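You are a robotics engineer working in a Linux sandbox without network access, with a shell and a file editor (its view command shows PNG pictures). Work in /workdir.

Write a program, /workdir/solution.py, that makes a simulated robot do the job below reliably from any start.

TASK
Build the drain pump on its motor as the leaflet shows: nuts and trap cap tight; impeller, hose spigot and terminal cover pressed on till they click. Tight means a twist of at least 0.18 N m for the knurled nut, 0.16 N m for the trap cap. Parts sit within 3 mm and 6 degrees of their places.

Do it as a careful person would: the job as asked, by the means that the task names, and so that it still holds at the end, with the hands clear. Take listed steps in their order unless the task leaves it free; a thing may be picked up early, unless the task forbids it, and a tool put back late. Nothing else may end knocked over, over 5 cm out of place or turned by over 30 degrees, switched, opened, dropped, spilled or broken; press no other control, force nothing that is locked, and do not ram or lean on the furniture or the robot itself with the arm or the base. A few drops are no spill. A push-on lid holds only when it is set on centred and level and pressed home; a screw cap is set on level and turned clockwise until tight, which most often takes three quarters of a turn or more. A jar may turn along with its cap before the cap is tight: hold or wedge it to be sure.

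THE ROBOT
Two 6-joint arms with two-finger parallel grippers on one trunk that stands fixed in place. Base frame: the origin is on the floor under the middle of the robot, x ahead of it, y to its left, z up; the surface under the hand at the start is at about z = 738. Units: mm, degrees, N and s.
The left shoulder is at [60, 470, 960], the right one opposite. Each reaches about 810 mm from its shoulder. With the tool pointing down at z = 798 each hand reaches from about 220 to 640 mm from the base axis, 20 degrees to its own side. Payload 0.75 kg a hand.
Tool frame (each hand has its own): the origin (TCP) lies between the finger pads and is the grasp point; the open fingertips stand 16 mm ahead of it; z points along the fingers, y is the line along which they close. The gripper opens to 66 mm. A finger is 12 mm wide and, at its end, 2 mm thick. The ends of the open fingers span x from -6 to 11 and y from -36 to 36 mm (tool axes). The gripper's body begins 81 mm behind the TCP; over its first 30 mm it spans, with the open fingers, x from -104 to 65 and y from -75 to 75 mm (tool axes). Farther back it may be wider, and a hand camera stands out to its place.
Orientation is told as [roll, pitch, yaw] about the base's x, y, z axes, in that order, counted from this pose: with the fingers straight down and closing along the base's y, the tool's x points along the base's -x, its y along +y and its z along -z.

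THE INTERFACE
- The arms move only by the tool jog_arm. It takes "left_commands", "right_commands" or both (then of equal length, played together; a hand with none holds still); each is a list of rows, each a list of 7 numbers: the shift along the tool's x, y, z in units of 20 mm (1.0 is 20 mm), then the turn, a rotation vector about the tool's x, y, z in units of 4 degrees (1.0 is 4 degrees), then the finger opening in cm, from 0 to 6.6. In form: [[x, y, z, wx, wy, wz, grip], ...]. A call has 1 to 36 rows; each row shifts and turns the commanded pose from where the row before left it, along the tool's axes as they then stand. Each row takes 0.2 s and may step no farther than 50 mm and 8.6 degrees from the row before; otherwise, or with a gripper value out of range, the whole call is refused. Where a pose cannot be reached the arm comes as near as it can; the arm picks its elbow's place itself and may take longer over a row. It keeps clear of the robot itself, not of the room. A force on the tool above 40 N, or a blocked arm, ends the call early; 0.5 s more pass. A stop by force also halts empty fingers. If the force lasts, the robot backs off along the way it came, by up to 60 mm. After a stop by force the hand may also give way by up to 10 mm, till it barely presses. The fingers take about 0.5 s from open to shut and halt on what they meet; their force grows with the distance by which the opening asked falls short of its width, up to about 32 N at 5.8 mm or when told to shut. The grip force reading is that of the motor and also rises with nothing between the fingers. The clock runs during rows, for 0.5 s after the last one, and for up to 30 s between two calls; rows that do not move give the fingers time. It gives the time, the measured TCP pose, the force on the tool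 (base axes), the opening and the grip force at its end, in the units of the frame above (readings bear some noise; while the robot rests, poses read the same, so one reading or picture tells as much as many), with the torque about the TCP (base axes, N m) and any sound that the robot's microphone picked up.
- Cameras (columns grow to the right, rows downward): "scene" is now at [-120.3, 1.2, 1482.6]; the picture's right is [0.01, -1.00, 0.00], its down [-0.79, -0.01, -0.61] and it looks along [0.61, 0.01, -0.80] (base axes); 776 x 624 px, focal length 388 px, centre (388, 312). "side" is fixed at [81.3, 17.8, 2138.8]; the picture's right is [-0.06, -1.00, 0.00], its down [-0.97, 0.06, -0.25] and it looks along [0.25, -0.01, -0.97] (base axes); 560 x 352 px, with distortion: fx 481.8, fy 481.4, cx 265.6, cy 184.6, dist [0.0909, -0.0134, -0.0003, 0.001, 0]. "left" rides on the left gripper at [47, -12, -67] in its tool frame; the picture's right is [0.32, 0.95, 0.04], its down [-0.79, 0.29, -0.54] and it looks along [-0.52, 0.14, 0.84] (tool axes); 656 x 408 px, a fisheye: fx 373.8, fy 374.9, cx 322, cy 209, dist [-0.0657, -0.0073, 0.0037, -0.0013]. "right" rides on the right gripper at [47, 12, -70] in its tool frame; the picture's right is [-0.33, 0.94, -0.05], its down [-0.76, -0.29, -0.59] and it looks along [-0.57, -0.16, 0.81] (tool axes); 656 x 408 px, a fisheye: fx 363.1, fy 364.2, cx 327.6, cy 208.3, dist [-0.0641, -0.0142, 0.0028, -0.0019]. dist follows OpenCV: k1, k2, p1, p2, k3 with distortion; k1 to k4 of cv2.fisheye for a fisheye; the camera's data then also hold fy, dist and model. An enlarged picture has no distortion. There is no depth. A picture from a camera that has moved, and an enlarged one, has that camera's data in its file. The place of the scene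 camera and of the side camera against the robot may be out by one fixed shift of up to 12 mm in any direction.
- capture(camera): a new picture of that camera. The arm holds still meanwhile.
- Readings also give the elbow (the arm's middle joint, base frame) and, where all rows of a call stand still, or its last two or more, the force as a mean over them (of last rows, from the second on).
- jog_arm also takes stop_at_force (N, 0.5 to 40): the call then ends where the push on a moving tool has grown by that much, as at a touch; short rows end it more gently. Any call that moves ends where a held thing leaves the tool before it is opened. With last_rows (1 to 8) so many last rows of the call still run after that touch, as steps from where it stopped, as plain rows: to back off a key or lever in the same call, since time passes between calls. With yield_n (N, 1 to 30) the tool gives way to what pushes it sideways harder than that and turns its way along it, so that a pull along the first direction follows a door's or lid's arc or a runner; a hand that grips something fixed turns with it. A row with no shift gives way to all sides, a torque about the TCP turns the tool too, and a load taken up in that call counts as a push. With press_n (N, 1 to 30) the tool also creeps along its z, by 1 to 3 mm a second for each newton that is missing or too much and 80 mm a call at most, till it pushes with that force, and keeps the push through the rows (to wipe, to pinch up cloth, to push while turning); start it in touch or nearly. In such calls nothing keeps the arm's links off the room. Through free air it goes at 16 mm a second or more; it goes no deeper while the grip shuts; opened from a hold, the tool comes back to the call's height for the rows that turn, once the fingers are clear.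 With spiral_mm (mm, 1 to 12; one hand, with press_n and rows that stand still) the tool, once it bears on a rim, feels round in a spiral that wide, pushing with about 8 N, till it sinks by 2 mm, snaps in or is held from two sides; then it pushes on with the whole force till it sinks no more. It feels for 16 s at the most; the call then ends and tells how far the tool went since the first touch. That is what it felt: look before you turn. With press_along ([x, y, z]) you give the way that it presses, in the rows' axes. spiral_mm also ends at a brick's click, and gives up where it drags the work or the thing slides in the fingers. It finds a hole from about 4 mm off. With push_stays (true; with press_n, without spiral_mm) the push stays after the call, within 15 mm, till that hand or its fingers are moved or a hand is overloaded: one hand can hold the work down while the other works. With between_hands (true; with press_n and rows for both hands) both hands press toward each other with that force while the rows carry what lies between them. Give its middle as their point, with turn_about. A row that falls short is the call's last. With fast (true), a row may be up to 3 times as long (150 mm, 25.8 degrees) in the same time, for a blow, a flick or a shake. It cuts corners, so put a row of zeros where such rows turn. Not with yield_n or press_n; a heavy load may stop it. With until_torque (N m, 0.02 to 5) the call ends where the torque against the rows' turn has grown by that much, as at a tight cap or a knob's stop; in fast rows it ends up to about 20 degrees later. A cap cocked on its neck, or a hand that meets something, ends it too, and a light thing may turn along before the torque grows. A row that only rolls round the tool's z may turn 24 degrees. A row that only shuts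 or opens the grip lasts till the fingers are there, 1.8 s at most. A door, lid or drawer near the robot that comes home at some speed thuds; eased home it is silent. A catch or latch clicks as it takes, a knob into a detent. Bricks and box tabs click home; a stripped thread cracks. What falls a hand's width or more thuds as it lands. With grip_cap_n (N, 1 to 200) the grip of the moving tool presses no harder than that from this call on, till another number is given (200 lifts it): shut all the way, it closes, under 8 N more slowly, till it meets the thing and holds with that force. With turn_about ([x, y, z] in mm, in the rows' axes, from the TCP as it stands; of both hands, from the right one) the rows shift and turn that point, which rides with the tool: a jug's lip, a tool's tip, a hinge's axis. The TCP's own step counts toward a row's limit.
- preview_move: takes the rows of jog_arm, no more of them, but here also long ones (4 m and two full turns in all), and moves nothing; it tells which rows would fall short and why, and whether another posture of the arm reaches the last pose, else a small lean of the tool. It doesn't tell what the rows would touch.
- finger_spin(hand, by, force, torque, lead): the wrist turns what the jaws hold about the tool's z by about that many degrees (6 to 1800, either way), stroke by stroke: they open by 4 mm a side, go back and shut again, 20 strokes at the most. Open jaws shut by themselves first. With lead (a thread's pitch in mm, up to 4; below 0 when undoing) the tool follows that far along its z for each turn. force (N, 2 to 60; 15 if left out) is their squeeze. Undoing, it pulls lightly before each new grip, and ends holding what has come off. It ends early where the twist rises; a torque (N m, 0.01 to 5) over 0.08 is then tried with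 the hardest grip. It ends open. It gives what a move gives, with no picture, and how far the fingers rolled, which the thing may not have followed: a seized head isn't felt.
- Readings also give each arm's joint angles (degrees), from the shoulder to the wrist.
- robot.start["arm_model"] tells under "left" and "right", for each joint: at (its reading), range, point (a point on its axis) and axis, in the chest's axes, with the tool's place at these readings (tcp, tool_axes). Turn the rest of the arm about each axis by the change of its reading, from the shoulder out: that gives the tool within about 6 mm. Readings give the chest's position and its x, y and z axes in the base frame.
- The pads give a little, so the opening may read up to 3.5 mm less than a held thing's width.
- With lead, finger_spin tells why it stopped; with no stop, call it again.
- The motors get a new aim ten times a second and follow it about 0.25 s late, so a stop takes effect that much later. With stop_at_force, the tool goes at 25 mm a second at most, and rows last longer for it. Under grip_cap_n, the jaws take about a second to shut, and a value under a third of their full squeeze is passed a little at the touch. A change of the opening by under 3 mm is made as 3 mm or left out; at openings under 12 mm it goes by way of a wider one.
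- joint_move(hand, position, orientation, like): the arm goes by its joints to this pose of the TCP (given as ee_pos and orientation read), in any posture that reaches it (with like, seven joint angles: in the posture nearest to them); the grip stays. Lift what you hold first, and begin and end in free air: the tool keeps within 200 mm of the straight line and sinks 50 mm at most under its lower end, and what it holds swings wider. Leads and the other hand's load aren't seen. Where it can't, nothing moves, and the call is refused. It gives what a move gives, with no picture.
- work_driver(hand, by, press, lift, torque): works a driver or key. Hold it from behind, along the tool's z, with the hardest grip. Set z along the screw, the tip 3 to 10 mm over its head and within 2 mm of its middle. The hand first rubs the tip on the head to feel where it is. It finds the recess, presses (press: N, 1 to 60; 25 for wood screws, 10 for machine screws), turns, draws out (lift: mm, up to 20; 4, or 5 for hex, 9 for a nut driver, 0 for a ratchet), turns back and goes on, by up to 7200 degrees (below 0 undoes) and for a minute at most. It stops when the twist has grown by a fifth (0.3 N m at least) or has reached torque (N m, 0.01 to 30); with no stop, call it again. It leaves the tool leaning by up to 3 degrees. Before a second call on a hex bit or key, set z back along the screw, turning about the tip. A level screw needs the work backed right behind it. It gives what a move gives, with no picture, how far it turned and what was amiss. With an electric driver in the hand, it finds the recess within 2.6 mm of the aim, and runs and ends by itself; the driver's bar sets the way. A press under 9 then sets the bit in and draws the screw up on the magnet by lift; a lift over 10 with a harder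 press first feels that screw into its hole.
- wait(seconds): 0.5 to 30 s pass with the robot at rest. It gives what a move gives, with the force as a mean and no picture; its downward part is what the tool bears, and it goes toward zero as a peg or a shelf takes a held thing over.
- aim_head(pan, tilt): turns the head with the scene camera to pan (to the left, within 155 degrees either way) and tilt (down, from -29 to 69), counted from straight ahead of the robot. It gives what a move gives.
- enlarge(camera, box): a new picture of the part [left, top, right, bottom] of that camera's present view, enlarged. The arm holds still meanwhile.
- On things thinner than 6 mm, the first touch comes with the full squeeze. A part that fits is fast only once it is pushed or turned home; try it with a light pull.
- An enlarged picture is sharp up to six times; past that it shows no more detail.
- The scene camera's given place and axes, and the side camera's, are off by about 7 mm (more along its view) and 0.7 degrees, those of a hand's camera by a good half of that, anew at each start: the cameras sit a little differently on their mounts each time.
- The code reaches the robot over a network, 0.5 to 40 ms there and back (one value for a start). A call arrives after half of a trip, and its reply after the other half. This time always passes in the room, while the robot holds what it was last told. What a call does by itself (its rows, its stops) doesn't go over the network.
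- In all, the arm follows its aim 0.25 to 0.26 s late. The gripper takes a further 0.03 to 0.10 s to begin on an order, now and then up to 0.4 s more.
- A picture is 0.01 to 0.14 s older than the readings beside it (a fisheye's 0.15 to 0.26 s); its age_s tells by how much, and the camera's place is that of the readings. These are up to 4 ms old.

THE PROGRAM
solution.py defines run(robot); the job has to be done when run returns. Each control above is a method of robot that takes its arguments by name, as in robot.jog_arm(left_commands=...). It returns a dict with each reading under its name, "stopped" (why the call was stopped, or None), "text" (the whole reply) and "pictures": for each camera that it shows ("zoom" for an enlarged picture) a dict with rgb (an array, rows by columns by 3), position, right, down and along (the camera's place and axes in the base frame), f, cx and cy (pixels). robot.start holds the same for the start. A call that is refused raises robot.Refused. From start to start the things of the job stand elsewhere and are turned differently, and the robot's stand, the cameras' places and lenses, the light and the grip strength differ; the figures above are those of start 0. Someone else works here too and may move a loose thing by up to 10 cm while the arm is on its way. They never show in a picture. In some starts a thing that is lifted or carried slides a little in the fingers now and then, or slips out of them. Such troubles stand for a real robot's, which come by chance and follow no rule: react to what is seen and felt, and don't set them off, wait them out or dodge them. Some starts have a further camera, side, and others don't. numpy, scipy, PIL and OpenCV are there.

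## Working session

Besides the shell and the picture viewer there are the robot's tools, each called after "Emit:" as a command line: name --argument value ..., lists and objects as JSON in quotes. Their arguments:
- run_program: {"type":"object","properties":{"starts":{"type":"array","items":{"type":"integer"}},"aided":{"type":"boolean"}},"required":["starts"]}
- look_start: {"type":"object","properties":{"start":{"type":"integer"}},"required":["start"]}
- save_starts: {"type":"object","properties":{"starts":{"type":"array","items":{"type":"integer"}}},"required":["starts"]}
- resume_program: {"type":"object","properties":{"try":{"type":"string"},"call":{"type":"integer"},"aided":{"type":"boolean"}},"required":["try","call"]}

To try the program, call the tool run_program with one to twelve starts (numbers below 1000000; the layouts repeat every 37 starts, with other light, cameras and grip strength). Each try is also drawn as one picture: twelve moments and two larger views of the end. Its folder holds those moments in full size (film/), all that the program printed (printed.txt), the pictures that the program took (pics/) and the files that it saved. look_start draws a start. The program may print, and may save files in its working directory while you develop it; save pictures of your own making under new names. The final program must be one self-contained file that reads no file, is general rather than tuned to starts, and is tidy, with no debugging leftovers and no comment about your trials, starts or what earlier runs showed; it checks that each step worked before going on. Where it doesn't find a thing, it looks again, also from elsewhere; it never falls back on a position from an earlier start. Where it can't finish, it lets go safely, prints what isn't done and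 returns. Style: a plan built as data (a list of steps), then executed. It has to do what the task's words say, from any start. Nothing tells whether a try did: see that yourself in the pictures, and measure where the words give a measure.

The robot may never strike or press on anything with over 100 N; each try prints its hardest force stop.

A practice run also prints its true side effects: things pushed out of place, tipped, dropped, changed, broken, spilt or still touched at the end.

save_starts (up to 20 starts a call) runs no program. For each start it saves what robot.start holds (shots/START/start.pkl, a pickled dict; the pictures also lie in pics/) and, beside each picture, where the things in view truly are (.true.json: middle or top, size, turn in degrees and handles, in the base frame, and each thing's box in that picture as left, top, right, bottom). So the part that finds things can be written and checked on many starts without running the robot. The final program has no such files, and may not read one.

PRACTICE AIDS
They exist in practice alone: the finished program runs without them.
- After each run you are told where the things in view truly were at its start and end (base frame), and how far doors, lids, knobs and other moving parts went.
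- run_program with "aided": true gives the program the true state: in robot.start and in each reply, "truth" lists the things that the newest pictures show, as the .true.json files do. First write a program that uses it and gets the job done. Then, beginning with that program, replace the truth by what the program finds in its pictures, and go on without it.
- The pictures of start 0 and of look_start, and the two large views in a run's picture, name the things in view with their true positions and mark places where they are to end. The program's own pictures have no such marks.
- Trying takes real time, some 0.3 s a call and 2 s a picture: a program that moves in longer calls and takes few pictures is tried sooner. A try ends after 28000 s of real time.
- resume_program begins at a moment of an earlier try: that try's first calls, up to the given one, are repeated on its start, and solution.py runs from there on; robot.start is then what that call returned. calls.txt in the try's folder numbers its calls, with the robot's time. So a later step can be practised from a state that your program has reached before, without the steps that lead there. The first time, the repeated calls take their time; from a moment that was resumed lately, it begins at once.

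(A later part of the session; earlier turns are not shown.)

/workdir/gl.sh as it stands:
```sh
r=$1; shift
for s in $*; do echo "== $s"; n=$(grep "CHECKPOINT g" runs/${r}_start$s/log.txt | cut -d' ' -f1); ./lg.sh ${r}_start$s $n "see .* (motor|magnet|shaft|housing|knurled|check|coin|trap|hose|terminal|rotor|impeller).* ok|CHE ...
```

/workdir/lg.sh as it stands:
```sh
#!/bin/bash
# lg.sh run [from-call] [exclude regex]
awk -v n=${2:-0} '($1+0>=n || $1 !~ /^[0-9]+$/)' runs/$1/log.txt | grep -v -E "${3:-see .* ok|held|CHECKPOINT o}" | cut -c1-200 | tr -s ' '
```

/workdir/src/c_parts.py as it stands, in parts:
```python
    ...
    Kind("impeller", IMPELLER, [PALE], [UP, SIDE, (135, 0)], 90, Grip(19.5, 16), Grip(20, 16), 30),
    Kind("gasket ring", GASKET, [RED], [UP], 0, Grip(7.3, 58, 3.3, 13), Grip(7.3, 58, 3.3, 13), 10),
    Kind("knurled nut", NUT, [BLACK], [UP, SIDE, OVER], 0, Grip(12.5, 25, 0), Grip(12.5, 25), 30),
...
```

View /workdir/tmp/g.png

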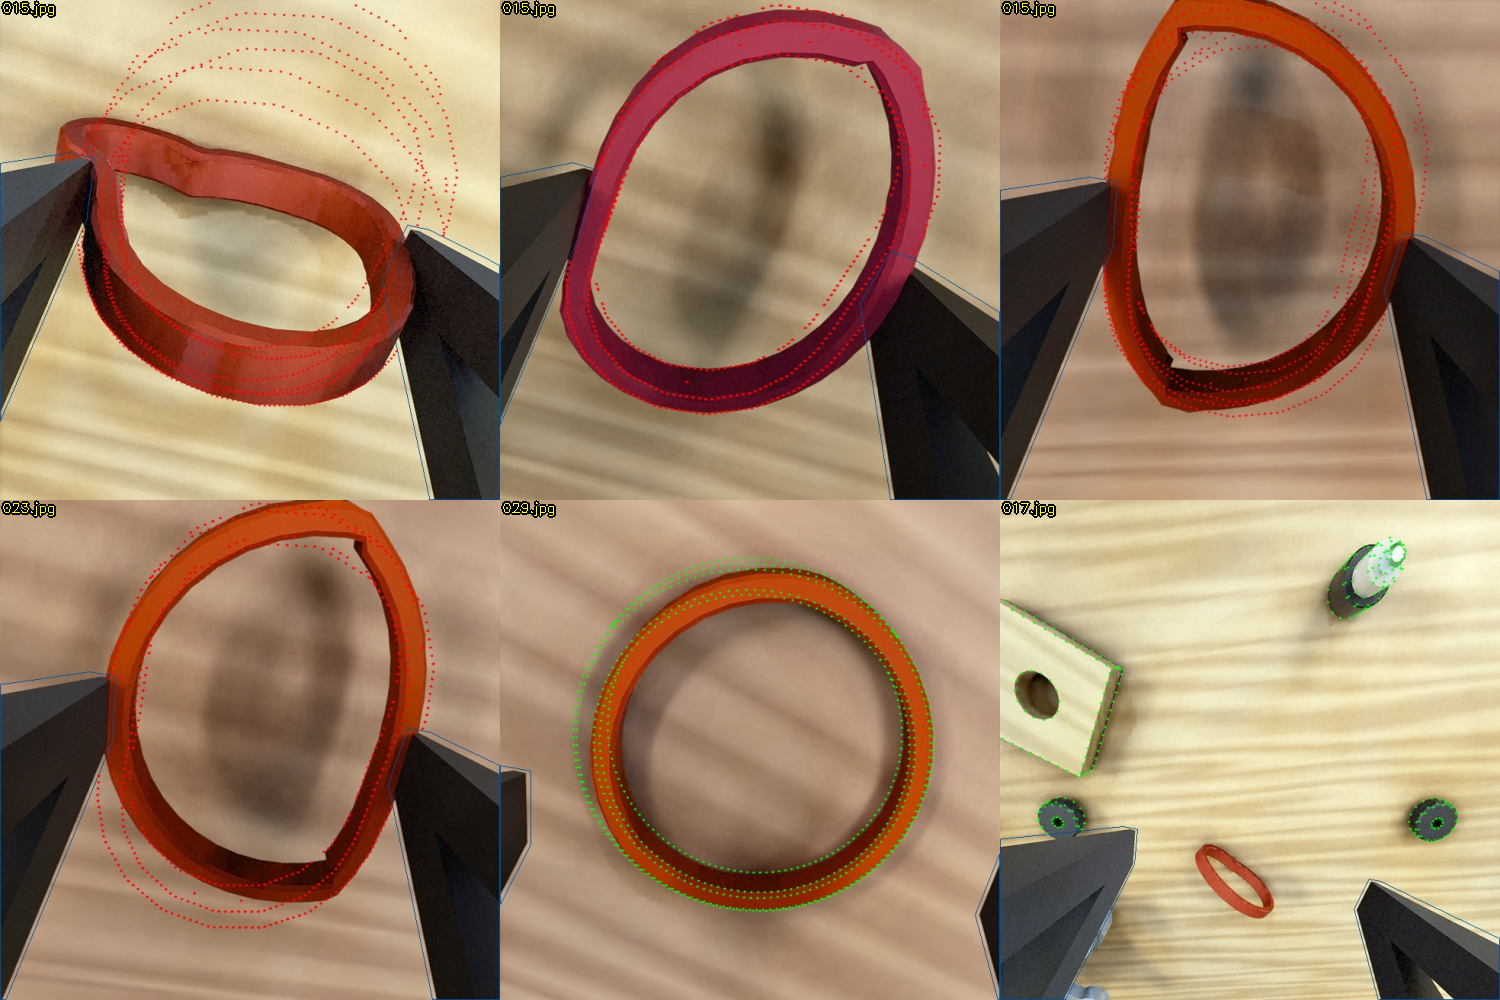

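```bash
cd /workdir; for s in 1 2 10 16 19; do echo "== $s"; n=$(grep "CHECKPOINT 3" runs/040_start$s/log.txt | cut -d' ' -f1); ./lg.sh 040_start$s $n "see .* (motor|magnet|shaft|housing|knurled|check|coin|trap|hose|terminal|rotor|impeller).* ok|CHECKPOINT|settle|Thing|^ " | sed -n '3,26p' | cut -d' ' -f3- | sed -e 's/gasket ring//; s/\] range.*//; s/\(ok\|NO\) \([0-9.]*\) .*/\1 \2/; s/\(\.[0-9]\)[0-9]\([] ]\)/\1\2/g; s/tilt None.*//; s/^hop.*/hop/' | cut -c1-70 | tr '\n' ';' | sed 's/;take/\ntake/g' | tr -s ' ' | grep -v -E "take (housing|knurled)"; echo; done; sed -n '236,250p' tmp/src_040/i_job.py; grep -n "arm.grip" tmp/src_040/i_job.py | head -5; grep -n "^Grip" tmp/src_040/c_parts.py
```

```text
== 1
take left 0 315 (5, 4, 26.8, 15);see 35 ok 0.79;at [ 0.2 -1.1 0.2];width 0.6 3.8 18.6;see 36 ok 0.54;held [ 5.3 -21.6 26.7] [ 8.4 -19.4 -53.2];see 37 ok 0.6;held [ 4.3 -21.4 28.0] [ 12.4 -18.9 -52.6];ring [ 1.2 -0.7 2.0];seated True [ 0.5 -0.7 0.8] 1.58;seated True [ 0.4 -0.7 0.8 ] 1.56;TRUTH [-0.1 -0.8 0.5] 

== 2
take left 0 300 (5, 4, 26.8, 15);see 31 ok 0.73;at [-0.3 0.8 -2.6];width 0.0 4.3 6.5;see 32 NO 0.15;see 32 NO 0.12;TROUBLE the is not in the hand as it was;MOVED [480.0, 311.0, 747.0] ;see 33 ok 0.79
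take left 0 300 (5, 4, 26.8, 15);see 35 ok 0.7;at [ 0.6 0.8 -0.6 ];width 0.0 4.3 22.8;see 36 NO 0.11;see 36 NO 0.12;TROUBLE the is not in the hand as it was;MOVED [310.0, -83.0, 845.0] ;see 37 NO 0.12;see 39 knurled nut NO 0.24;see 40 check valve NO 0.75;found check valve 1.5 [363.1 86.5 759.5] 0.0;TROUBLE no in sight;MOVED [282.0, 541.0, 1019.0] ;MOVED knurled nut [403.0, 191.0, 752.0] tilt 0 by 252.36;

== 10
take left 0 0 (5, 4, 26.8, 15);see 43 ok 0.72;at [-0.2 0.2 -1.3];width 0.0 4.1 27.8;see 44 NO 0.14;see 44 NO 0.2;TROUBLE the is not in the hand as it was;MOVED [395.0, 144.0, 842.0] ;MOVED housing [539.0, 326.0, 780.0] tilt 0 by None;see 45 NO 0.16;found housing 1.3 [545.6 321.9 782.6] 0.0;TROUBLE no in sight;MOVED [283.0, 530.0, 1020.0] ;TROUBLE no in sight;MOVED [285.0, 530.0, 1023.0] ;TROUBLE no in sight;MOVED [283.0, 529.0, 1021.0] ;

== 16
hop
take left 0 345 (4.5, 4, 26.8, 15);see 49 ok 0.72;at [ 0.5 1.1 -0.2 ];width 0.0 3.7 27.9;see 50 ok 0.47;held [ -3.7 -20.0 19.6] [ -5.7 -2.9 -56.9]
take right 0 75 (5, 4, 26.8, 15);see 51 ok 0.77;at [ 2.7 -1.0 1.9];width 0.0 3.7 22.0;see 52 ok 0.35;held [-9.8 15.1 23.0] [ 12.1 8.4 -55.3];see 53 ok 0.34;held [-12.1 14.9 20.3] [ 18.5 6.5 -53.8];ring [1.0 1.3 3.7];seated True [-8.9 2.1 0.1] 5.08;seated True [-9.8 1.1 2.6] 4.95;TRUTH [-11.4 0.7 2.6] ;TROUBLE the is not on its seat
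take right 0 75.1 (5, 4, 26.8, 15);at [ 0.0 0.5 -1.0];width 1.7 3.7 9.0;see 59 ok 0.42;

== 19
hop
take left 0 0 (4.5, 4, 26.8, 15);see 57 ok 0.69;at [-0.0 -0.1 0.0];width 0.0 3.7 26.8;see 58 NO 0.04;see 58 NO 0.04;TROUBLE the is not in the hand as it was;MOVED [372.0, 71.0, 764.0] ;see 59 ok 0.88;hop
take left 0 0 (4.5, 4, 26.8, 15);see 61 ok 0.65;at [ 1.1 0.3 -0.1];width 0.0 3.7 25.9;see 62 NO 0.0;see 62 NO 0.0;TROUBLE the is not in the hand as it was;MOVED [366.0, 69.0, 753.0] ;see 63 NO 0.09;! jog_arm {'heard': 'thud'};see 65 ok 0.8;found 1.7 [370.3 280.2 735.0] 0.0;hop;

    def seat_holds(self, step):
        kind = KINDS[step.part]
        seat = self.seat(step)
        obstacles = self.bench.obstacles(*[thing for thing in self.bench.things if thing.parent is self.bench and thing is not self.motor])
        obstacles = obstacles[(np.hypot(*(obstacles - seat[:3, 3])[:, :2].T) > 34) & (obstacles[:, 2] > seat[2, 3] + kind.pinch.height)]
        yaws = None
        if kind.model is GASKET:
            blade = round(heading((inv(seat) @ self.fitted("impeller").pose())[:3, 0]) / DEG)
            yaws = [blade + between + aside for between in range(45, 360, 90) for aside in (-6, 0, 6)]
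        return self.planner.holds(kind, seat, kind.pinch, step.leans, obstacles, yaws)

    def fitted(self, name):
        return next((thing for thing in self.bench.things if thing.kind.name == name and thing.step), None)

    def seat(self, step, height=None):
88:        arm.grip(arm.WIDE)
108:        arm.grip(width + 30)
122:        arm.grip(width - 3.8 if kind.model is SEAL else 0, kind.squeeze)
176:        arm.grip(arm.width + 16)
194:        arm.grip(arm.width + 16)
45:Grip = namedtuple("Grip", "height width wall cant", defaults=(0, 0))
```

```bash
cd /workdir && ls && wc -l src/*.py && cat src/i_job.py
```

```text
build.py
d2.py
dev.py
devtail.py
dims.py
dims2.py
dry.py
ed.py
exp.py
exp2.py
exp3.py
exp4.py
exp5.py
exp6.py
exp7.py
exp8.py
exp9.py
gl.sh
lay.py
lg.sh
mont.py
pics
rng.py
runs
s1.py
s2.py
s3.py
s4.py
s5.py
shots
solution.py
src
start0
t1.py
t2.py
t3.py
t4.py
t5.py
t6.py
t7.py
t8.py
t9.py
tmp
   93 src/a_geom.py
  224 src/b_vision.py
  107 src/c_parts.py
   39 src/d_kin.py
   71 src/e_est.py
  212 src/f_arm.py
  103 src/g_world.py
  217 src/g_xfind.py
  194 src/h_plan.py
  564 src/i_job.py
 1824 total


# ---------------------------------------------------------------- the job

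# Heights are those of the part's foot in the motor's frame. The part is lined up at `hover`, meets its
# mate at `entry`, is lowered by hand to `lowered` and is then brought to its seat by the finish.
# leans: the angles to the part's axis at which the hand may hold it.
Step = namedtuple("Step", "part mate site hover entry lowered seat leans finish torque pitch yaws", defaults=(None, 0, 0, None))
PLAN = [
    Step("magnet rotor", "motor", AXIS, 70, 54, 19, 17, (0, 15, 28), None),
    Step("shaft seal", "magnet rotor", AXIS, 92, 72, 56, 50.3, (0, 15), None),
    Step("impeller", "magnet rotor", AXIS, 97, 81, 72.5, 71, (0,), "click"),
    Step("gasket ring", "motor", AXIS, 100, 62, 58, 54, (0,), "centre", yaws=(0, 180)),
    Step("housing", "motor", AXIS, 97, 79, 54.3, 54.3, (0, 15, 28, 40, 50), None),
    *[Step("knurled nut", "motor", stud, 133, 115, 108.3, 102.3, (0,), "screw", 0.18, 1.0) for stud in STUDS],
    Step("check valve", "housing", OUTLET, 124, 108, 93.5, 92.3, (0, 15, 28), None),
    Step("hose spigot", "housing", OUTLET, 128, 108, 94, 92.3, (0,), "click"),
    Step("coin strainer", "housing", AXIS, 146, 130, 103.3, 102.3, (0, 15, 28), None),
    Step("trap cap", "housing", AXIS, 150, 130, 124.3, 118.3, (0,), "screw", 0.16, 4.0),
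    Step("terminal cover", "motor", TERMINALS, 76, 52, 47, 45.7, (0, 12, 20, -12, -20), "click"),
]
STROKE, TRIES = 160, 4


class Job:
    def __init__(self, robot):
        self.robot, self.belief = robot, Belief()
        self.bench = Bench(self.belief)
        self.arms = [Arm(robot, self.belief, side) for side in ("left", "right")]
        self.head, self.planner, self.motor = Head(robot, self.belief), Planner(self.bench, self.arms), self.bench.motor
        self.parked, self.ruled_out = set(), []

    # ---- moving about

    def load(self, arm):
        return next((thing for thing in self.bench.things if thing.parent is arm), None)

    def park(self, arm):
        if arm not in self.parked:
            arm.follow(self.planner.way(arm, arm.parking, self.load(arm)))
            self.parked.add(arm)

    def travel(self, arm, target):
        for other in self.arms:
            if other is not arm:
                self.park(other)
        self.parked.discard(arm)
        arm.trim *= 0.4
        arm.follow(self.planner.way(arm, target, self.load(arm)))

    def look_at(self, arm, thing, margin=14):
        model = thing.kind.model
        size = math.hypot(model.radius, model.height / 2) + margin
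        return arm.look(thing.middle(), np.clip(math.atan(size / norm(thing.middle() - arm.camera()[:3, 3])) / DEG, 17, 33))

    def calibrate(self, arm):
        """Learns the arm's errors from pictures of its fingers and of the motor."""
        for yaw, back, height, lean in ((0, 110, 210, 10), (-65, 90, 200, 10), (-140, 40, 210, 20), (0, 160, 190, 28), (65, 90, 230, 15), (140, 40, 210, 20)):
            place = self.motor.pose()[:3, 3]
            out = heading(place - arm.shoulder)
            axes = rot(-toward(out + 90 * DEG) * lean * DEG) @ rot(Z * (out + yaw * DEG)) @ FINGERS_DOWN
            self.travel(arm, arm.raised(pose(place - back * toward(out), axes), place[2] + height))
            if back == 110:
                self.see_fingers(arm)
            self.bench.see(arm, self.look_at(arm, self.motor), self.motor)

    def see_fingers(self, arm):
        view, fingers = arm.look(apply(arm.pose(), PINCH), 33), finger_edges(arm.width)
        view.free[:] = 1
        fit = view.find(fingers, inv(arm.mount()), spread_about(arm.mount(), 4, 0.3))
        log("fingers", fit.support, untwist(arm.mount() @ fit.pose))  # dev
        if fit.support > 0.6:
            self.belief.update(lambda: inv(arm.mount()), arm.keys[2:], fit, 150)

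    # ---- looking for things

    def survey(self):
        for arm in self.arms:
            self.park(arm)
        chart = take_stock(self.bench, self.head, self.head.look(), self.ruled_out)
        self.bench.clutter, self.bench.ground = chart.clutter(), chart.ground()

    def look_down(self, place, height=210):
        """Takes stock with the nearer hand's camera from above this place."""
        arm = min(self.arms, key=lambda arm: norm((place - arm.shoulder)[:2]))
        place = np.r_[place[:2], self.bench.top]
        self.travel(arm, arm.raised(pose(place, rot(Z * heading(place - arm.shoulder)) @ FINGERS_DOWN), place[2] + height))
        arm.grip(arm.WIDE)
        before = {thing: thing.pose()[:3, 3] for thing in self.bench.things}
        take_stock(self.bench, arm, arm.look(place, 33))
        self.ruled_out += [(thing.kind, foot) for thing, foot in before.items() if thing not in self.bench.things]

    def search(self, kinds):
        """Looks over the table with the hand cameras for as long as a thing of these kinds is missing."""
        for place in [(300, 150), (300, -150), (540, -150), (540, 150), (500, 430), (290, 430), (290, -430), (500, -430)]:
            if any(map(self.bench.missing, kinds)):
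                self.look_down(np.array([*place, 0]))

    # ---- taking and setting down

    def straddle(self, thing, hold, offset=np.eye(4), where=None):
        """Looks at a thing from just above and lowers the open fingers round it, or round `where()`."""
        arm, kind, grasp = hold.arm, thing.kind, offset @ self.planner.grasp(hold)
        width = self.planner.width(kind, hold)
        log("take", kind.name, arm.side, hold.lean, hold.yaw, hold.grip[:])  # dev
        above = Z * max(28.0, thing.cloud()[:, 2].max() + 14 - apply(thing.pose() @ grasp, 16 * Z)[2])
        self.travel(arm, arm.raised(shifted(thing.pose() @ grasp, above + 8 * Z), 0))
        arm.grip(width + 30)
        view = self.look_at(arm, thing)
        for play in (1.5, 4):
            thing.loosen((play, play, 0), (0, 0, 1.5 * play))
            if self.bench.see(arm, view, thing):
                break
        else:
            raise Trouble(f"the {kind.name} is not where it was")
        target = (where or thing.pose)() @ grasp
        near = apply(inv(target), self.bench.obstacles(thing))
        arm.opening = next((min(width + gap, arm.WIDE) for gap in (18, 12) if hand_room(near, width + gap) > 4), min(width + 8, arm.WIDE))
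        arm.settle(shifted(target, above - 8 * Z), 1.0)
        arm.move(target, 6.0)
        log("  at", untwist(inv(target) @ arm.pose())[:3])  # dev
        arm.settle(target, 0.9 if kind.model is GASKET else 2.0)
        if kind.model is GASKET:
            # The ring's wall rolls away under fingertips that are not right down on the ground.
            arm.press(3)
            arm.relax()
            log("  down", untwist(inv(target) @ arm.pose()) / np.repeat([1, DEG], 3))  # dev

    def take(self, thing, hold, offset=np.eye(4)):
        arm, kind, width = hold.arm, thing.kind, self.planner.width(thing.kind, hold)
        self.straddle(thing, hold, offset)
        arm.grip(width - hold.grip.dent if hold.grip.dent else 0, kind.squeeze)
        log("  width", arm.width, width, arm.reply[arm.side + "_finger_force"])  # dev
        if abs(arm.width + hold.grip.dent + 1 - width) > 5:
            raise Trouble(f"the fingers did not close on the {kind.name}")

    def pick(self, thing, hold):
        arm = hold.arm
        self.take(thing, hold)
        if thing.loose:
            thing.origin = arm.pose(), thing.pose()
        held = inv(arm.pose()) @ thing.pose()
        held[1, 3] -= apply(held @ self.planner.grasp(hold), PINCH)[1]
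        if hold.grip.dent:
            held = held @ upright((0, 0, 0), hold.yaw * DEG)
        thing.put(arm, arm.pose() @ held, (1.2, 0.5, 1.2), (1.5, 3, 1.5))
        if hold.grip.cant or thing.kind.model is COVER and hold.yaw % 90:
            thing.loosen(2, 6)
        arm.holding = arm.width
        arm.lift(25, 4.0)

    def ease(self, arm, thing):
        """Lets the gasket go nearly round again. In the air a slight dent is enough to hold it."""
        if thing.kind.model is GASKET:
            self.check_load(arm)  # dev
            arm.grip(thing.kind.pinch.width * self.bench.scale - 7.5, thing.kind.squeeze)

    def check_load(self, arm, view=None):
        """Measures how the part sits in the fingers."""
        thing = self.load(arm)
        view = view or self.look_at(arm, thing, 8)
        for play in (1, 4):
            thing.loosen(play * np.array([0.8, 0.2, 0.8]), play * np.array([0.5, 2, 0.5]))
            if self.bench.see(arm, view, thing):
                log("  held", (inv(arm.pose()) @ thing.pose())[:3, 3], (inv(arm.pose()) @ thing.pose())[:3, 2] / DEG)  # dev
                return
        raise Trouble(f"the {thing.kind.name} is not in the hand as it was")

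    def tool_for(self, arm, goal, near):
        """The tool pose, close to `near`, that brings the held part to the goal."""
        thing = self.load(arm)
        held = inv(arm.pose()) @ thing.pose()
        r = (inv(goal) @ near @ held)[:3, :3]
        spin = math.atan2(r[1, 0] - r[0, 1], r[0, 0] + r[1, 1])
        if thing.kind.period:
            spin -= wrap(spin, thing.kind.period * DEG)
        tool = goal @ upright((0, 0, 0), spin) @ inv(held)
        return tool if arm.joints_for(shifted(tool, 15 * Z)) is not None else shifted(near, (goal - near @ held)[:3, 3])

    def hop(self, thing, remaining, keep_out=None):
        """Moves a part to a better place on the table."""
        pick, goal, place = self.planner.first_hop(thing, remaining, keep_out)
        log("hop", thing.kind.name, thing.middle(), goal[:3, 3], goal[:3, 2], place[1:])  # dev
        arm, near = pick.arm, goal @ self.planner.grasp(place)
        goal = goal @ upright((0, 0, 0), (place.yaw - pick.yaw) * DEG)
        self.pick(thing, pick)
        self.travel(arm, shifted(near, 22 * Z))
        self.ease(arm, thing)
        self.check_load(arm)
        target = self.tool_for(arm, goal, near)
        arm.settle(shifted(target, 7 * Z), 1.5)
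        arm.move(shifted(target, (3 if thing.kind.model is GASKET else -1.5) * Z), 2.5)
        where = thing.pose()
        where = turned(where, turn_between(where[:3, 2], goal[:3, 2]), thing.middle())
        arm.relax()
        arm.grip(arm.width + 16)
        self.bench.rest(thing, shifted(where, Z * (goal[2, 3] - where[2, 3])), 2.5, 4)
        arm.lift(thing.cloud()[:, 2].max() - arm.pose()[2, 3] + 30)

    # ---- arranging the bench

    def draw(self, pull):
        """Pulls the motor by its post straight toward the shoulder, the only way in which the arm is stiff."""
        arm, goal = pull.hold.arm, pull.stage
        self.take(self.motor, pull.hold, pull.post)
        foot, start = (self.motor.pose() @ pull.post)[:3, 3], apply(arm.pose(), PINCH)
        way = unit((arm.shoulder - foot) * (1, 1, 0))
        try:
            arm.move(shifted(arm.pose(), way * norm((goal @ pull.post)[:3, 3] - foot)), 5.0, 4 * way)
        except Trouble as trouble:
            print(f"The pull ended early: {trouble}.")
        log("  pulled", apply(arm.pose(), PINCH) - start, (goal @ pull.post)[:3, 3] - foot, arm.reply[arm.side + "_wrist_force"], arm.width, heading(goal[:, 0]) / DEG, heading(self.motor.pose()[:, 0]) / DEG)  # dev
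        arm.relax()
        arm.grip(arm.width + 16)
        self.bench.rest(self.motor, shifted(goal, (foot + apply(arm.pose(), PINCH) - start - (goal @ pull.post)[:3, 3]) * (1, 1, 0)), 7, 6)
        arm.lift(75)
        self.survey()
        log("  motor", self.motor.pose()[:3, 3], heading(self.motor.pose()[:, 0]) / DEG)  # dev

    def bring_near(self, steps):
        """Draws the motor within reach for these steps, after moving aside the parts that lie in its way."""
        sites = [step.site for step in steps]
        for _ in range(12):
            if self.planner.shortfall(self.motor.pose(), sites) <= 0:
                return
            pull = self.planner.pull(sites)
            if pull.in_the_way:
                self.set_aside(min(pull.in_the_way, key=lambda thing: norm(thing.middle() - pull.hold.arm.shoulder)), pull.goal, pull.swept)
            else:
                self.draw(pull)
        raise Trouble("the motor does not come within reach")

    def set_aside(self, thing, motor_pose, swept=()):
        """Moves a part well clear of where the pump is built, if possible within the nearer hand's upright reach."""
        shoulder = min((arm.shoulder for arm in self.arms), key=lambda shoulder: norm(shoulder - motor_pose[:3, 3]))
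        ring = [motor_pose[:3, 3] + radius * toward(angle) for radius in (90, 135) for angle in np.arange(0, 6.3, 0.15)]
        self.hop(thing, lambda where: 12 * (norm((where[:3, 3] - shoulder)[:2]) > UPRIGHT_REACH), np.array([*ring, *swept]))

    def make_room(self, steps):
        """Moves the parts that the growing pump would shield from the hands."""
        pump, shielded = [], []
        for step in steps:
            kind = KINDS[step.part]
            for thing in self.bench.things:
                if thing.kind is kind and thing.loose and pump and norm(thing.middle() - self.motor.middle()) < 230:
                    holds = self.planner.holds(kind, thing.pose(), kind.waist, CARRY_LEANS, np.vstack([self.bench.obstacles(thing), *pump]))
                    if min(holds.values(), default=math.inf) > 7:
                        shielded.append(thing)
            if step.seat + kind.model.height > MOTOR.height:
                pump.append(apply(self.seat(step), kind.model.cloud * self.bench.scale))
        for thing in dict.fromkeys(shielded):
            self.set_aside(thing, self.motor.pose())

    # ---- fetching a part for its seat

    def seat_holds(self, step):
        kind = KINDS[step.part]
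        seat = self.seat(step)
        obstacles = self.bench.obstacles(*[thing for thing in self.bench.things if thing.parent is self.bench and thing is not self.motor])
        obstacles = obstacles[(np.hypot(*(obstacles - seat[:3, 3])[:, :2].T) > 34) & (obstacles[:, 2] > seat[2, 3] + kind.pinch.height)]
        return self.planner.holds(kind, seat, kind.pinch, step.leans, obstacles, step.yaws)

    def fitted(self, name):
        return next((thing for thing in self.bench.things if thing.kind.name == name and thing.step), None)

    def seat(self, step, height=None):
        """The pose of the part's foot on its way in, in line with its mate."""
        scale, site, mate = self.bench.scale, np.array([*step.site, 0.0]), self.fitted(step.mate)
        if mate:
            site = apply(inv(self.motor.pose()) @ mate.pose(), scale * (site + Z * (step.entry - mate.step.seat))) / scale
        return self.motor.pose() @ pose(scale * np.r_[site[:2], step.seat if height is None else height])

    def fetch(self, step):
        """Takes a part for this step in a hold that suits its seat. Gives that hold."""
        kind, goals = KINDS[step.part], self.seat_holds(step)
        if not goals:
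            raise Trouble(f"the seat of the {kind.name} is out of reach")

        def ways(thing, where):
            picks = self.planner.holds(kind, where, kind.pinch, {hold.lean for hold in goals}, self.bench.obstacles(thing))
            return self.planner.matches(picks, goals, kind.period)

        for _ in range(6):
            loose = [thing for thing in self.bench.things if thing.kind is kind and thing.parent is self.bench]
            if not loose:
                raise Trouble(f"no {kind.name} in sight")
            direct = [(*way, thing) for thing in loose for way in ways(thing, thing.pose())]
            if direct:
                _, pick, place, thing = min(direct, key=lambda way: way[0])
                self.pick(thing, pick)
                return place
            thing = min(loose, key=lambda thing: min(norm(thing.middle() - hold.arm.shoulder) for hold in goals))
            self.hop(thing, lambda where: min([math.inf] + [way[0] for way in ways(thing, where)]))
        raise Trouble(f"the {kind.name} could not be brought within reach")

    # ---- fitting

    def see_pump(self, arm, view):
        housing = self.fitted("housing")
        if housing:
            housing.loosen((0.4, 0.4, 0.1), (0.1, 0.1, 0.4))
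        for play in (0.7, 5):
            self.motor.loosen((play, play, 0), (0, 0, 0.6 * play))
            if any([self.bench.see(arm, view, thing) for thing in (housing, self.motor) if thing]):
                return
        raise Trouble("the motor is not where it was")

    def gap(self, step, thing):
        """Where a part's foot is against its seat."""
        return apply(inv(self.seat(step)), thing.pose()[:3, 3])

    def line_up(self, step, hold, height, within):
        """Looks at the held part and at the pump, and brings the part in line at this height."""
        arm = hold.arm
        view = arm.look(self.seat(step, step.entry)[:3, 3], 33)
        self.check_load(arm, view)
        self.see_pump(arm, view)
        target = self.tool_for(arm, self.seat(step, height), self.seat(step) @ self.planner.grasp(hold))
        if arm.pose()[2, 3] > target[2, 3] + 10:
            arm.move(target, 5.0)
        arm.settle(target, within, (inv(arm.pose()) @ self.load(arm).pose())[:3, 3])

    def lower(self, step, arm):
        """Lowers the held part with a light push; False if it catches on its mate."""
        thing = self.load(arm)
        arm.move(self.tool_for(arm, self.seat(step, step.lowered), arm.pose()), 2.0)
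        for push in (3, 6, 0):
            short = self.gap(step, thing)[2] / self.bench.scale + step.seat - step.lowered
            log("  lowered", self.gap(step, thing), short)  # dev
            if short < 1.5 or not push:
                return short < 0.5 * min(step.entry - step.lowered, 10)
            arm.press(push)

    def insert(self, step, hold):
        arm = hold.arm
        self.travel(arm, arm.raised(self.seat(step, step.hover + 6) @ self.planner.grasp(hold), 0))
        self.ease(arm, self.load(arm))
        self.line_up(step, hold, step.hover, 1.2)
        arm.sounds = ""
        for _ in range(6):
            self.line_up(step, hold, step.entry + 4, 0.6)
            if self.lower(step, arm):
                return
            arm.relax()
            arm.move(self.tool_for(arm, self.seat(step, step.entry + 8), arm.pose()), 3.0)
        raise Trouble(f"the {step.part} does not go in")

    def centre(self, step, hold, thing):
        """Holds the squeezed ring just over its collar, so that it springs round and drops on."""
        self.line_up(step, hold, step.lowered, 0.45)

    def click(self, step, hold, thing):
        """Presses harder and harder until the part is heard to snap."""
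        arm = hold.arm
        self.leave(step, thing)
        for push in range(4, 31, 2):
            if "snap" in arm.sounds:
                break
            try:
                arm.press(push)
            except Trouble:
                break
            log("  push", push, apply(inv(self.seat(step)) @ arm.pose(), PINCH), arm.reply[arm.side + "_wrist_force"])  # dev
        if "snap" not in arm.sounds:
            raise Trouble(f"the {step.part} does not click")

    def screw(self, step, hold, thing):
        """Runs the part down stroke by stroke, then turns it in small steps until the wrist feels it tight."""
        thing.put(self.motor, self.seat(step) @ pose(Z * self.gap(step, thing)[2]), (0.6, 0.6, 1.5), (1.5, 1.5, 0.1))
        arm, idle = hold.arm, []
        for stroke in range(12):
            if stroke or arm.aim[5] > 100 * DEG or tilt(arm.pose()) < 174:
                self.regrip(step, arm, thing)
            arm.press(2)
            free = min(360 * (self.gap(step, thing)[2] - 1.3) / step.pitch, STROKE - arm.aim[5] / DEG)
            if free > 20 and thing.kind.model is NUT:
                arm.roll(free)
                idle.append(arm.torque())
            firm = []
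            while arm.aim[5] < (STROKE - 4) * DEG and len(firm) < 14:
                arm.roll(min(3.5 if firm else 14, STROKE - arm.aim[5] / DEG))
                twist_now = arm.torque() - np.median(idle + [0.04, 0.04])
                firm = firm + [twist_now] if twist_now > 0.055 else []
                idle += [] if firm else [arm.torque()]
                if firm: log("  twist", arm.q[5] / DEG, twist_now, apply(inv(self.seat(step)) @ arm.pose(), PINCH))  # dev
                if len(firm) > 1 and np.mean(firm[-2:]) > step.torque + 0.075:
                    return
        raise Trouble(f"the {step.part} does not get tight")

    def regrip(self, step, arm, thing):
        """Opens the fingers, winds the wrist back and takes the part again, in line with its thread."""
        arm.relax()
        arm.grip(arm.width + 8)
        thing.loosen((0.2, 0.2, 1.5 * step.pitch), (0.5, 0.5, 0))
        for within in (2.5, 1.4):
            view = self.look_at(arm, thing, 45)
            self.see_pump(arm, view)
            if not self.bench.see(arm, view, thing):
                raise Trouble(f"the {step.part} is not on its thread")
            tool = turned(arm.pose(), turn_between(arm.pose()[:3, 2], -Z), apply(arm.pose(), PINCH))
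            miss = apply(self.seat(step), Z * (self.gap(step, thing)[2] + thing.kind.pinch.height)) - apply(tool, PINCH)
            log("  regrip", self.gap(step, thing), thing.pose()[:2, 2] / DEG, miss)  # dev
            if norm(miss * (1, 1, 0.55)) > within:
                arm.move(shifted(tool, miss + 3 * Z))
                arm.settle(shifted(tool, miss), 1.0)
            if within > 2:
                arm.roll(-STROKE - arm.aim[5] / DEG)
        arm.grip(0)
        if abs(arm.width + 1 - thing.kind.pinch.width * self.bench.scale) > 3:
            raise Trouble(f"the fingers did not close on the {step.part}")

    def leave(self, step, thing):
        """Notes that the part now rides on the motor, about on its seat."""
        play = 2.5 if thing.kind.pinch.dent else 1.0
        thing.put(self.motor, self.seat(step) @ upright((0, 0, 0), self.spin(thing)), (play, play, 3), 2)

    def spin(self, thing):
        return heading((inv(self.motor.pose()) @ thing.pose())[:3, 0])

    def let_go(self, step, arm, thing):
        arm.relax()
        arm.grip(arm.width + 13)
        self.leave(step, thing)
        arm.lift(self.bench.scale * (thing.kind.model.height - thing.kind.pinch.height) + 32 + 25 * (thing.kind.model is GASKET), 5.0)

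    def inspect(self, step, arm, thing):
        """Looks at the part from two sides; True if it sits on its seat."""
        seen = []
        for back, yaw in ((0, None), (55, 50 * np.sign(-arm.q[5]))):
            if back:
                out = heading(thing.middle() - arm.shoulder) + yaw * DEG
                self.travel(arm, arm.raised(pose(thing.middle() - back * toward(out), rot(Z * out) @ FINGERS_DOWN), self.crest() + 32))
            arm.grip(arm.WIDE)
            view = self.look_at(arm, thing, 45)
            self.see_pump(arm, view)
            seen.append(self.bench.see(arm, view, thing))
            log("  seated", seen[-1], self.gap(step, thing), tilt(thing.pose()))  # dev
        gap = self.gap(step, thing)
        return any(seen) and norm(gap[:2]) < (1.5 if thing.kind.model is GASKET else 2.7) and abs(gap[2]) < 2.5 and tilt(thing.pose()) < 5.5

    def crest(self):
        return max(thing.cloud()[:, 2].max() for thing in self.bench.things if self.motor in (thing, thing.parent))

    def mend(self, step, thing):
        """Has another go at a part that is on its mate but not home. Gives the hold."""
        holds, gap, kind = self.seat_holds(step), self.gap(step, thing), thing.kind
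        hold = min(holds, key=lambda hold: holds[hold] - 9 * bool(kind.pinch.dent) * abs(unit(gap * (1, 1, 0)) @ toward((hold.yaw + 90) * DEG)))
        arm, own = hold.arm, hold._replace(yaw=hold.yaw - (self.spin(thing) - wrap(self.spin(thing), (kind.period or 1) * DEG)) / DEG)
        log("mend", step.part, gap, hold.yaw)  # dev
        arm.sounds = ""
        if kind.model is GASKET:
            self.straddle(thing, own, where=lambda: self.seat(step) @ upright((0, 0, 0), self.spin(thing)))
            arm.grip(self.planner.width(kind, hold) - 3, kind.squeeze)
        elif kind.model is SEAL:
            self.straddle(thing, own._replace(grip=Grip(kind.model.height + 9, 2)))
            arm.press(3)
            arm.press(6)
        elif step.finish:
            self.take(thing, own)
            getattr(self, step.finish)(step, hold, thing)
        else:
            self.pick(thing, own)
            self.insert(step, hold)
        return hold

    def fit(self, step):
        """Carries out one step, going on with a part that an earlier attempt left on its mate."""
        if not self.seat_holds(step):
            self.bring_near(PLAN[PLAN.index(step):])
        thing = next((thing for thing in self.bench.things if thing.parent is self.motor and not thing.step), None)
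        for _ in range(3):
            if thing:
                hold = self.mend(step, thing)
            else:
                self.search([KINDS[step.part]])
                hold = self.fetch(step)
                thing = self.load(hold.arm)
                self.insert(step, hold)
                if step.finish:
                    getattr(self, step.finish)(step, hold, thing)
            self.let_go(step, hold.arm, thing)
            good = self.inspect(step, hold.arm, thing)
            truth_report(self, step)  # dev
            if good:
                thing.step = step
                return
        raise Trouble(f"the {step.part} is not on its seat")

    # ---- getting going, and going on after trouble

    def prepare(self):
        for arm in self.arms:
            arm.home()
            self.parked.add(arm)
        self.survey()
        for arm in self.arms:
            self.calibrate(arm)
        self.search(KINDS.values())

    def arrange(self):
        self.bring_near(PLAN)
        self.make_room(PLAN)

    def stand_down(self):
        """Puts back what is still held, and parks both hands. Gives the places where they were."""
        places = []
        for arm in [arm for arm in self.arms if arm not in self.parked]:
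            places.append(arm.pose()[:3, 3])
            arm.relax()
            thing = self.load(arm)
            if thing and arm.width > arm.holding - 3.5:
                tool, where = thing.origin
                arm.lift(50, 5.0)
                self.travel(arm, shifted(tool, 20 * Z))
                # Rubber cannot be felt in the fingers, so they keep above a ring that may have stayed behind.
                arm.move(shifted(tool, 10 * Z * (thing.kind.model in RUBBER)), 2.5)
                arm.relax()
                self.bench.rest(thing, where, 3, 4)
            elif thing:
                self.bench.things.remove(thing)
            if thing:
                self.bench.fallen.append(thing.kind)
            if arm.opening < arm.width + 3:
                arm.grip(arm.width + 12)
            arm.lift(50, 6.0)
            self.park(arm)
            arm.home()
        return places

    def attempt(self, action, *arguments):
        """Does something; after trouble it parks, looks where everything is, and tries again."""
        for tries_left in range(TRIES, 0, -1):
            try:
                if tries_left < TRIES:
                    places = self.stand_down()
                    self.survey()
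                    for place in places:
                        self.look_down(place, 170)
                return action(*arguments)
            except (Trouble, self.robot.Refused) as trouble:
                print(f"Trouble: {trouble}.")
                log("TROUBLE", trouble); truth_moves(self)  # dev
        raise Trouble("too many attempts have failed")

    def work(self, plan):
        """Executes the plan. Gives the steps that are not done."""
        left = list(plan)
        try:
            self.attempt(self.prepare)
            checkpoint(self, "p")  # dev
            self.attempt(self.arrange)
            while left:
                checkpoint(self, len(plan) - len(left))  # dev
                self.attempt(self.fit, left[0])
                left.pop(0)
        except Trouble as trouble:
            print(f"Giving up: {trouble}.")
        self.stand_down()
        return left


def run(robot):
    left = Job(robot).work(PLAN)
    print("Not fitted: " + ", ".join(step.part for step in left) if left else "The pump is built.")
```

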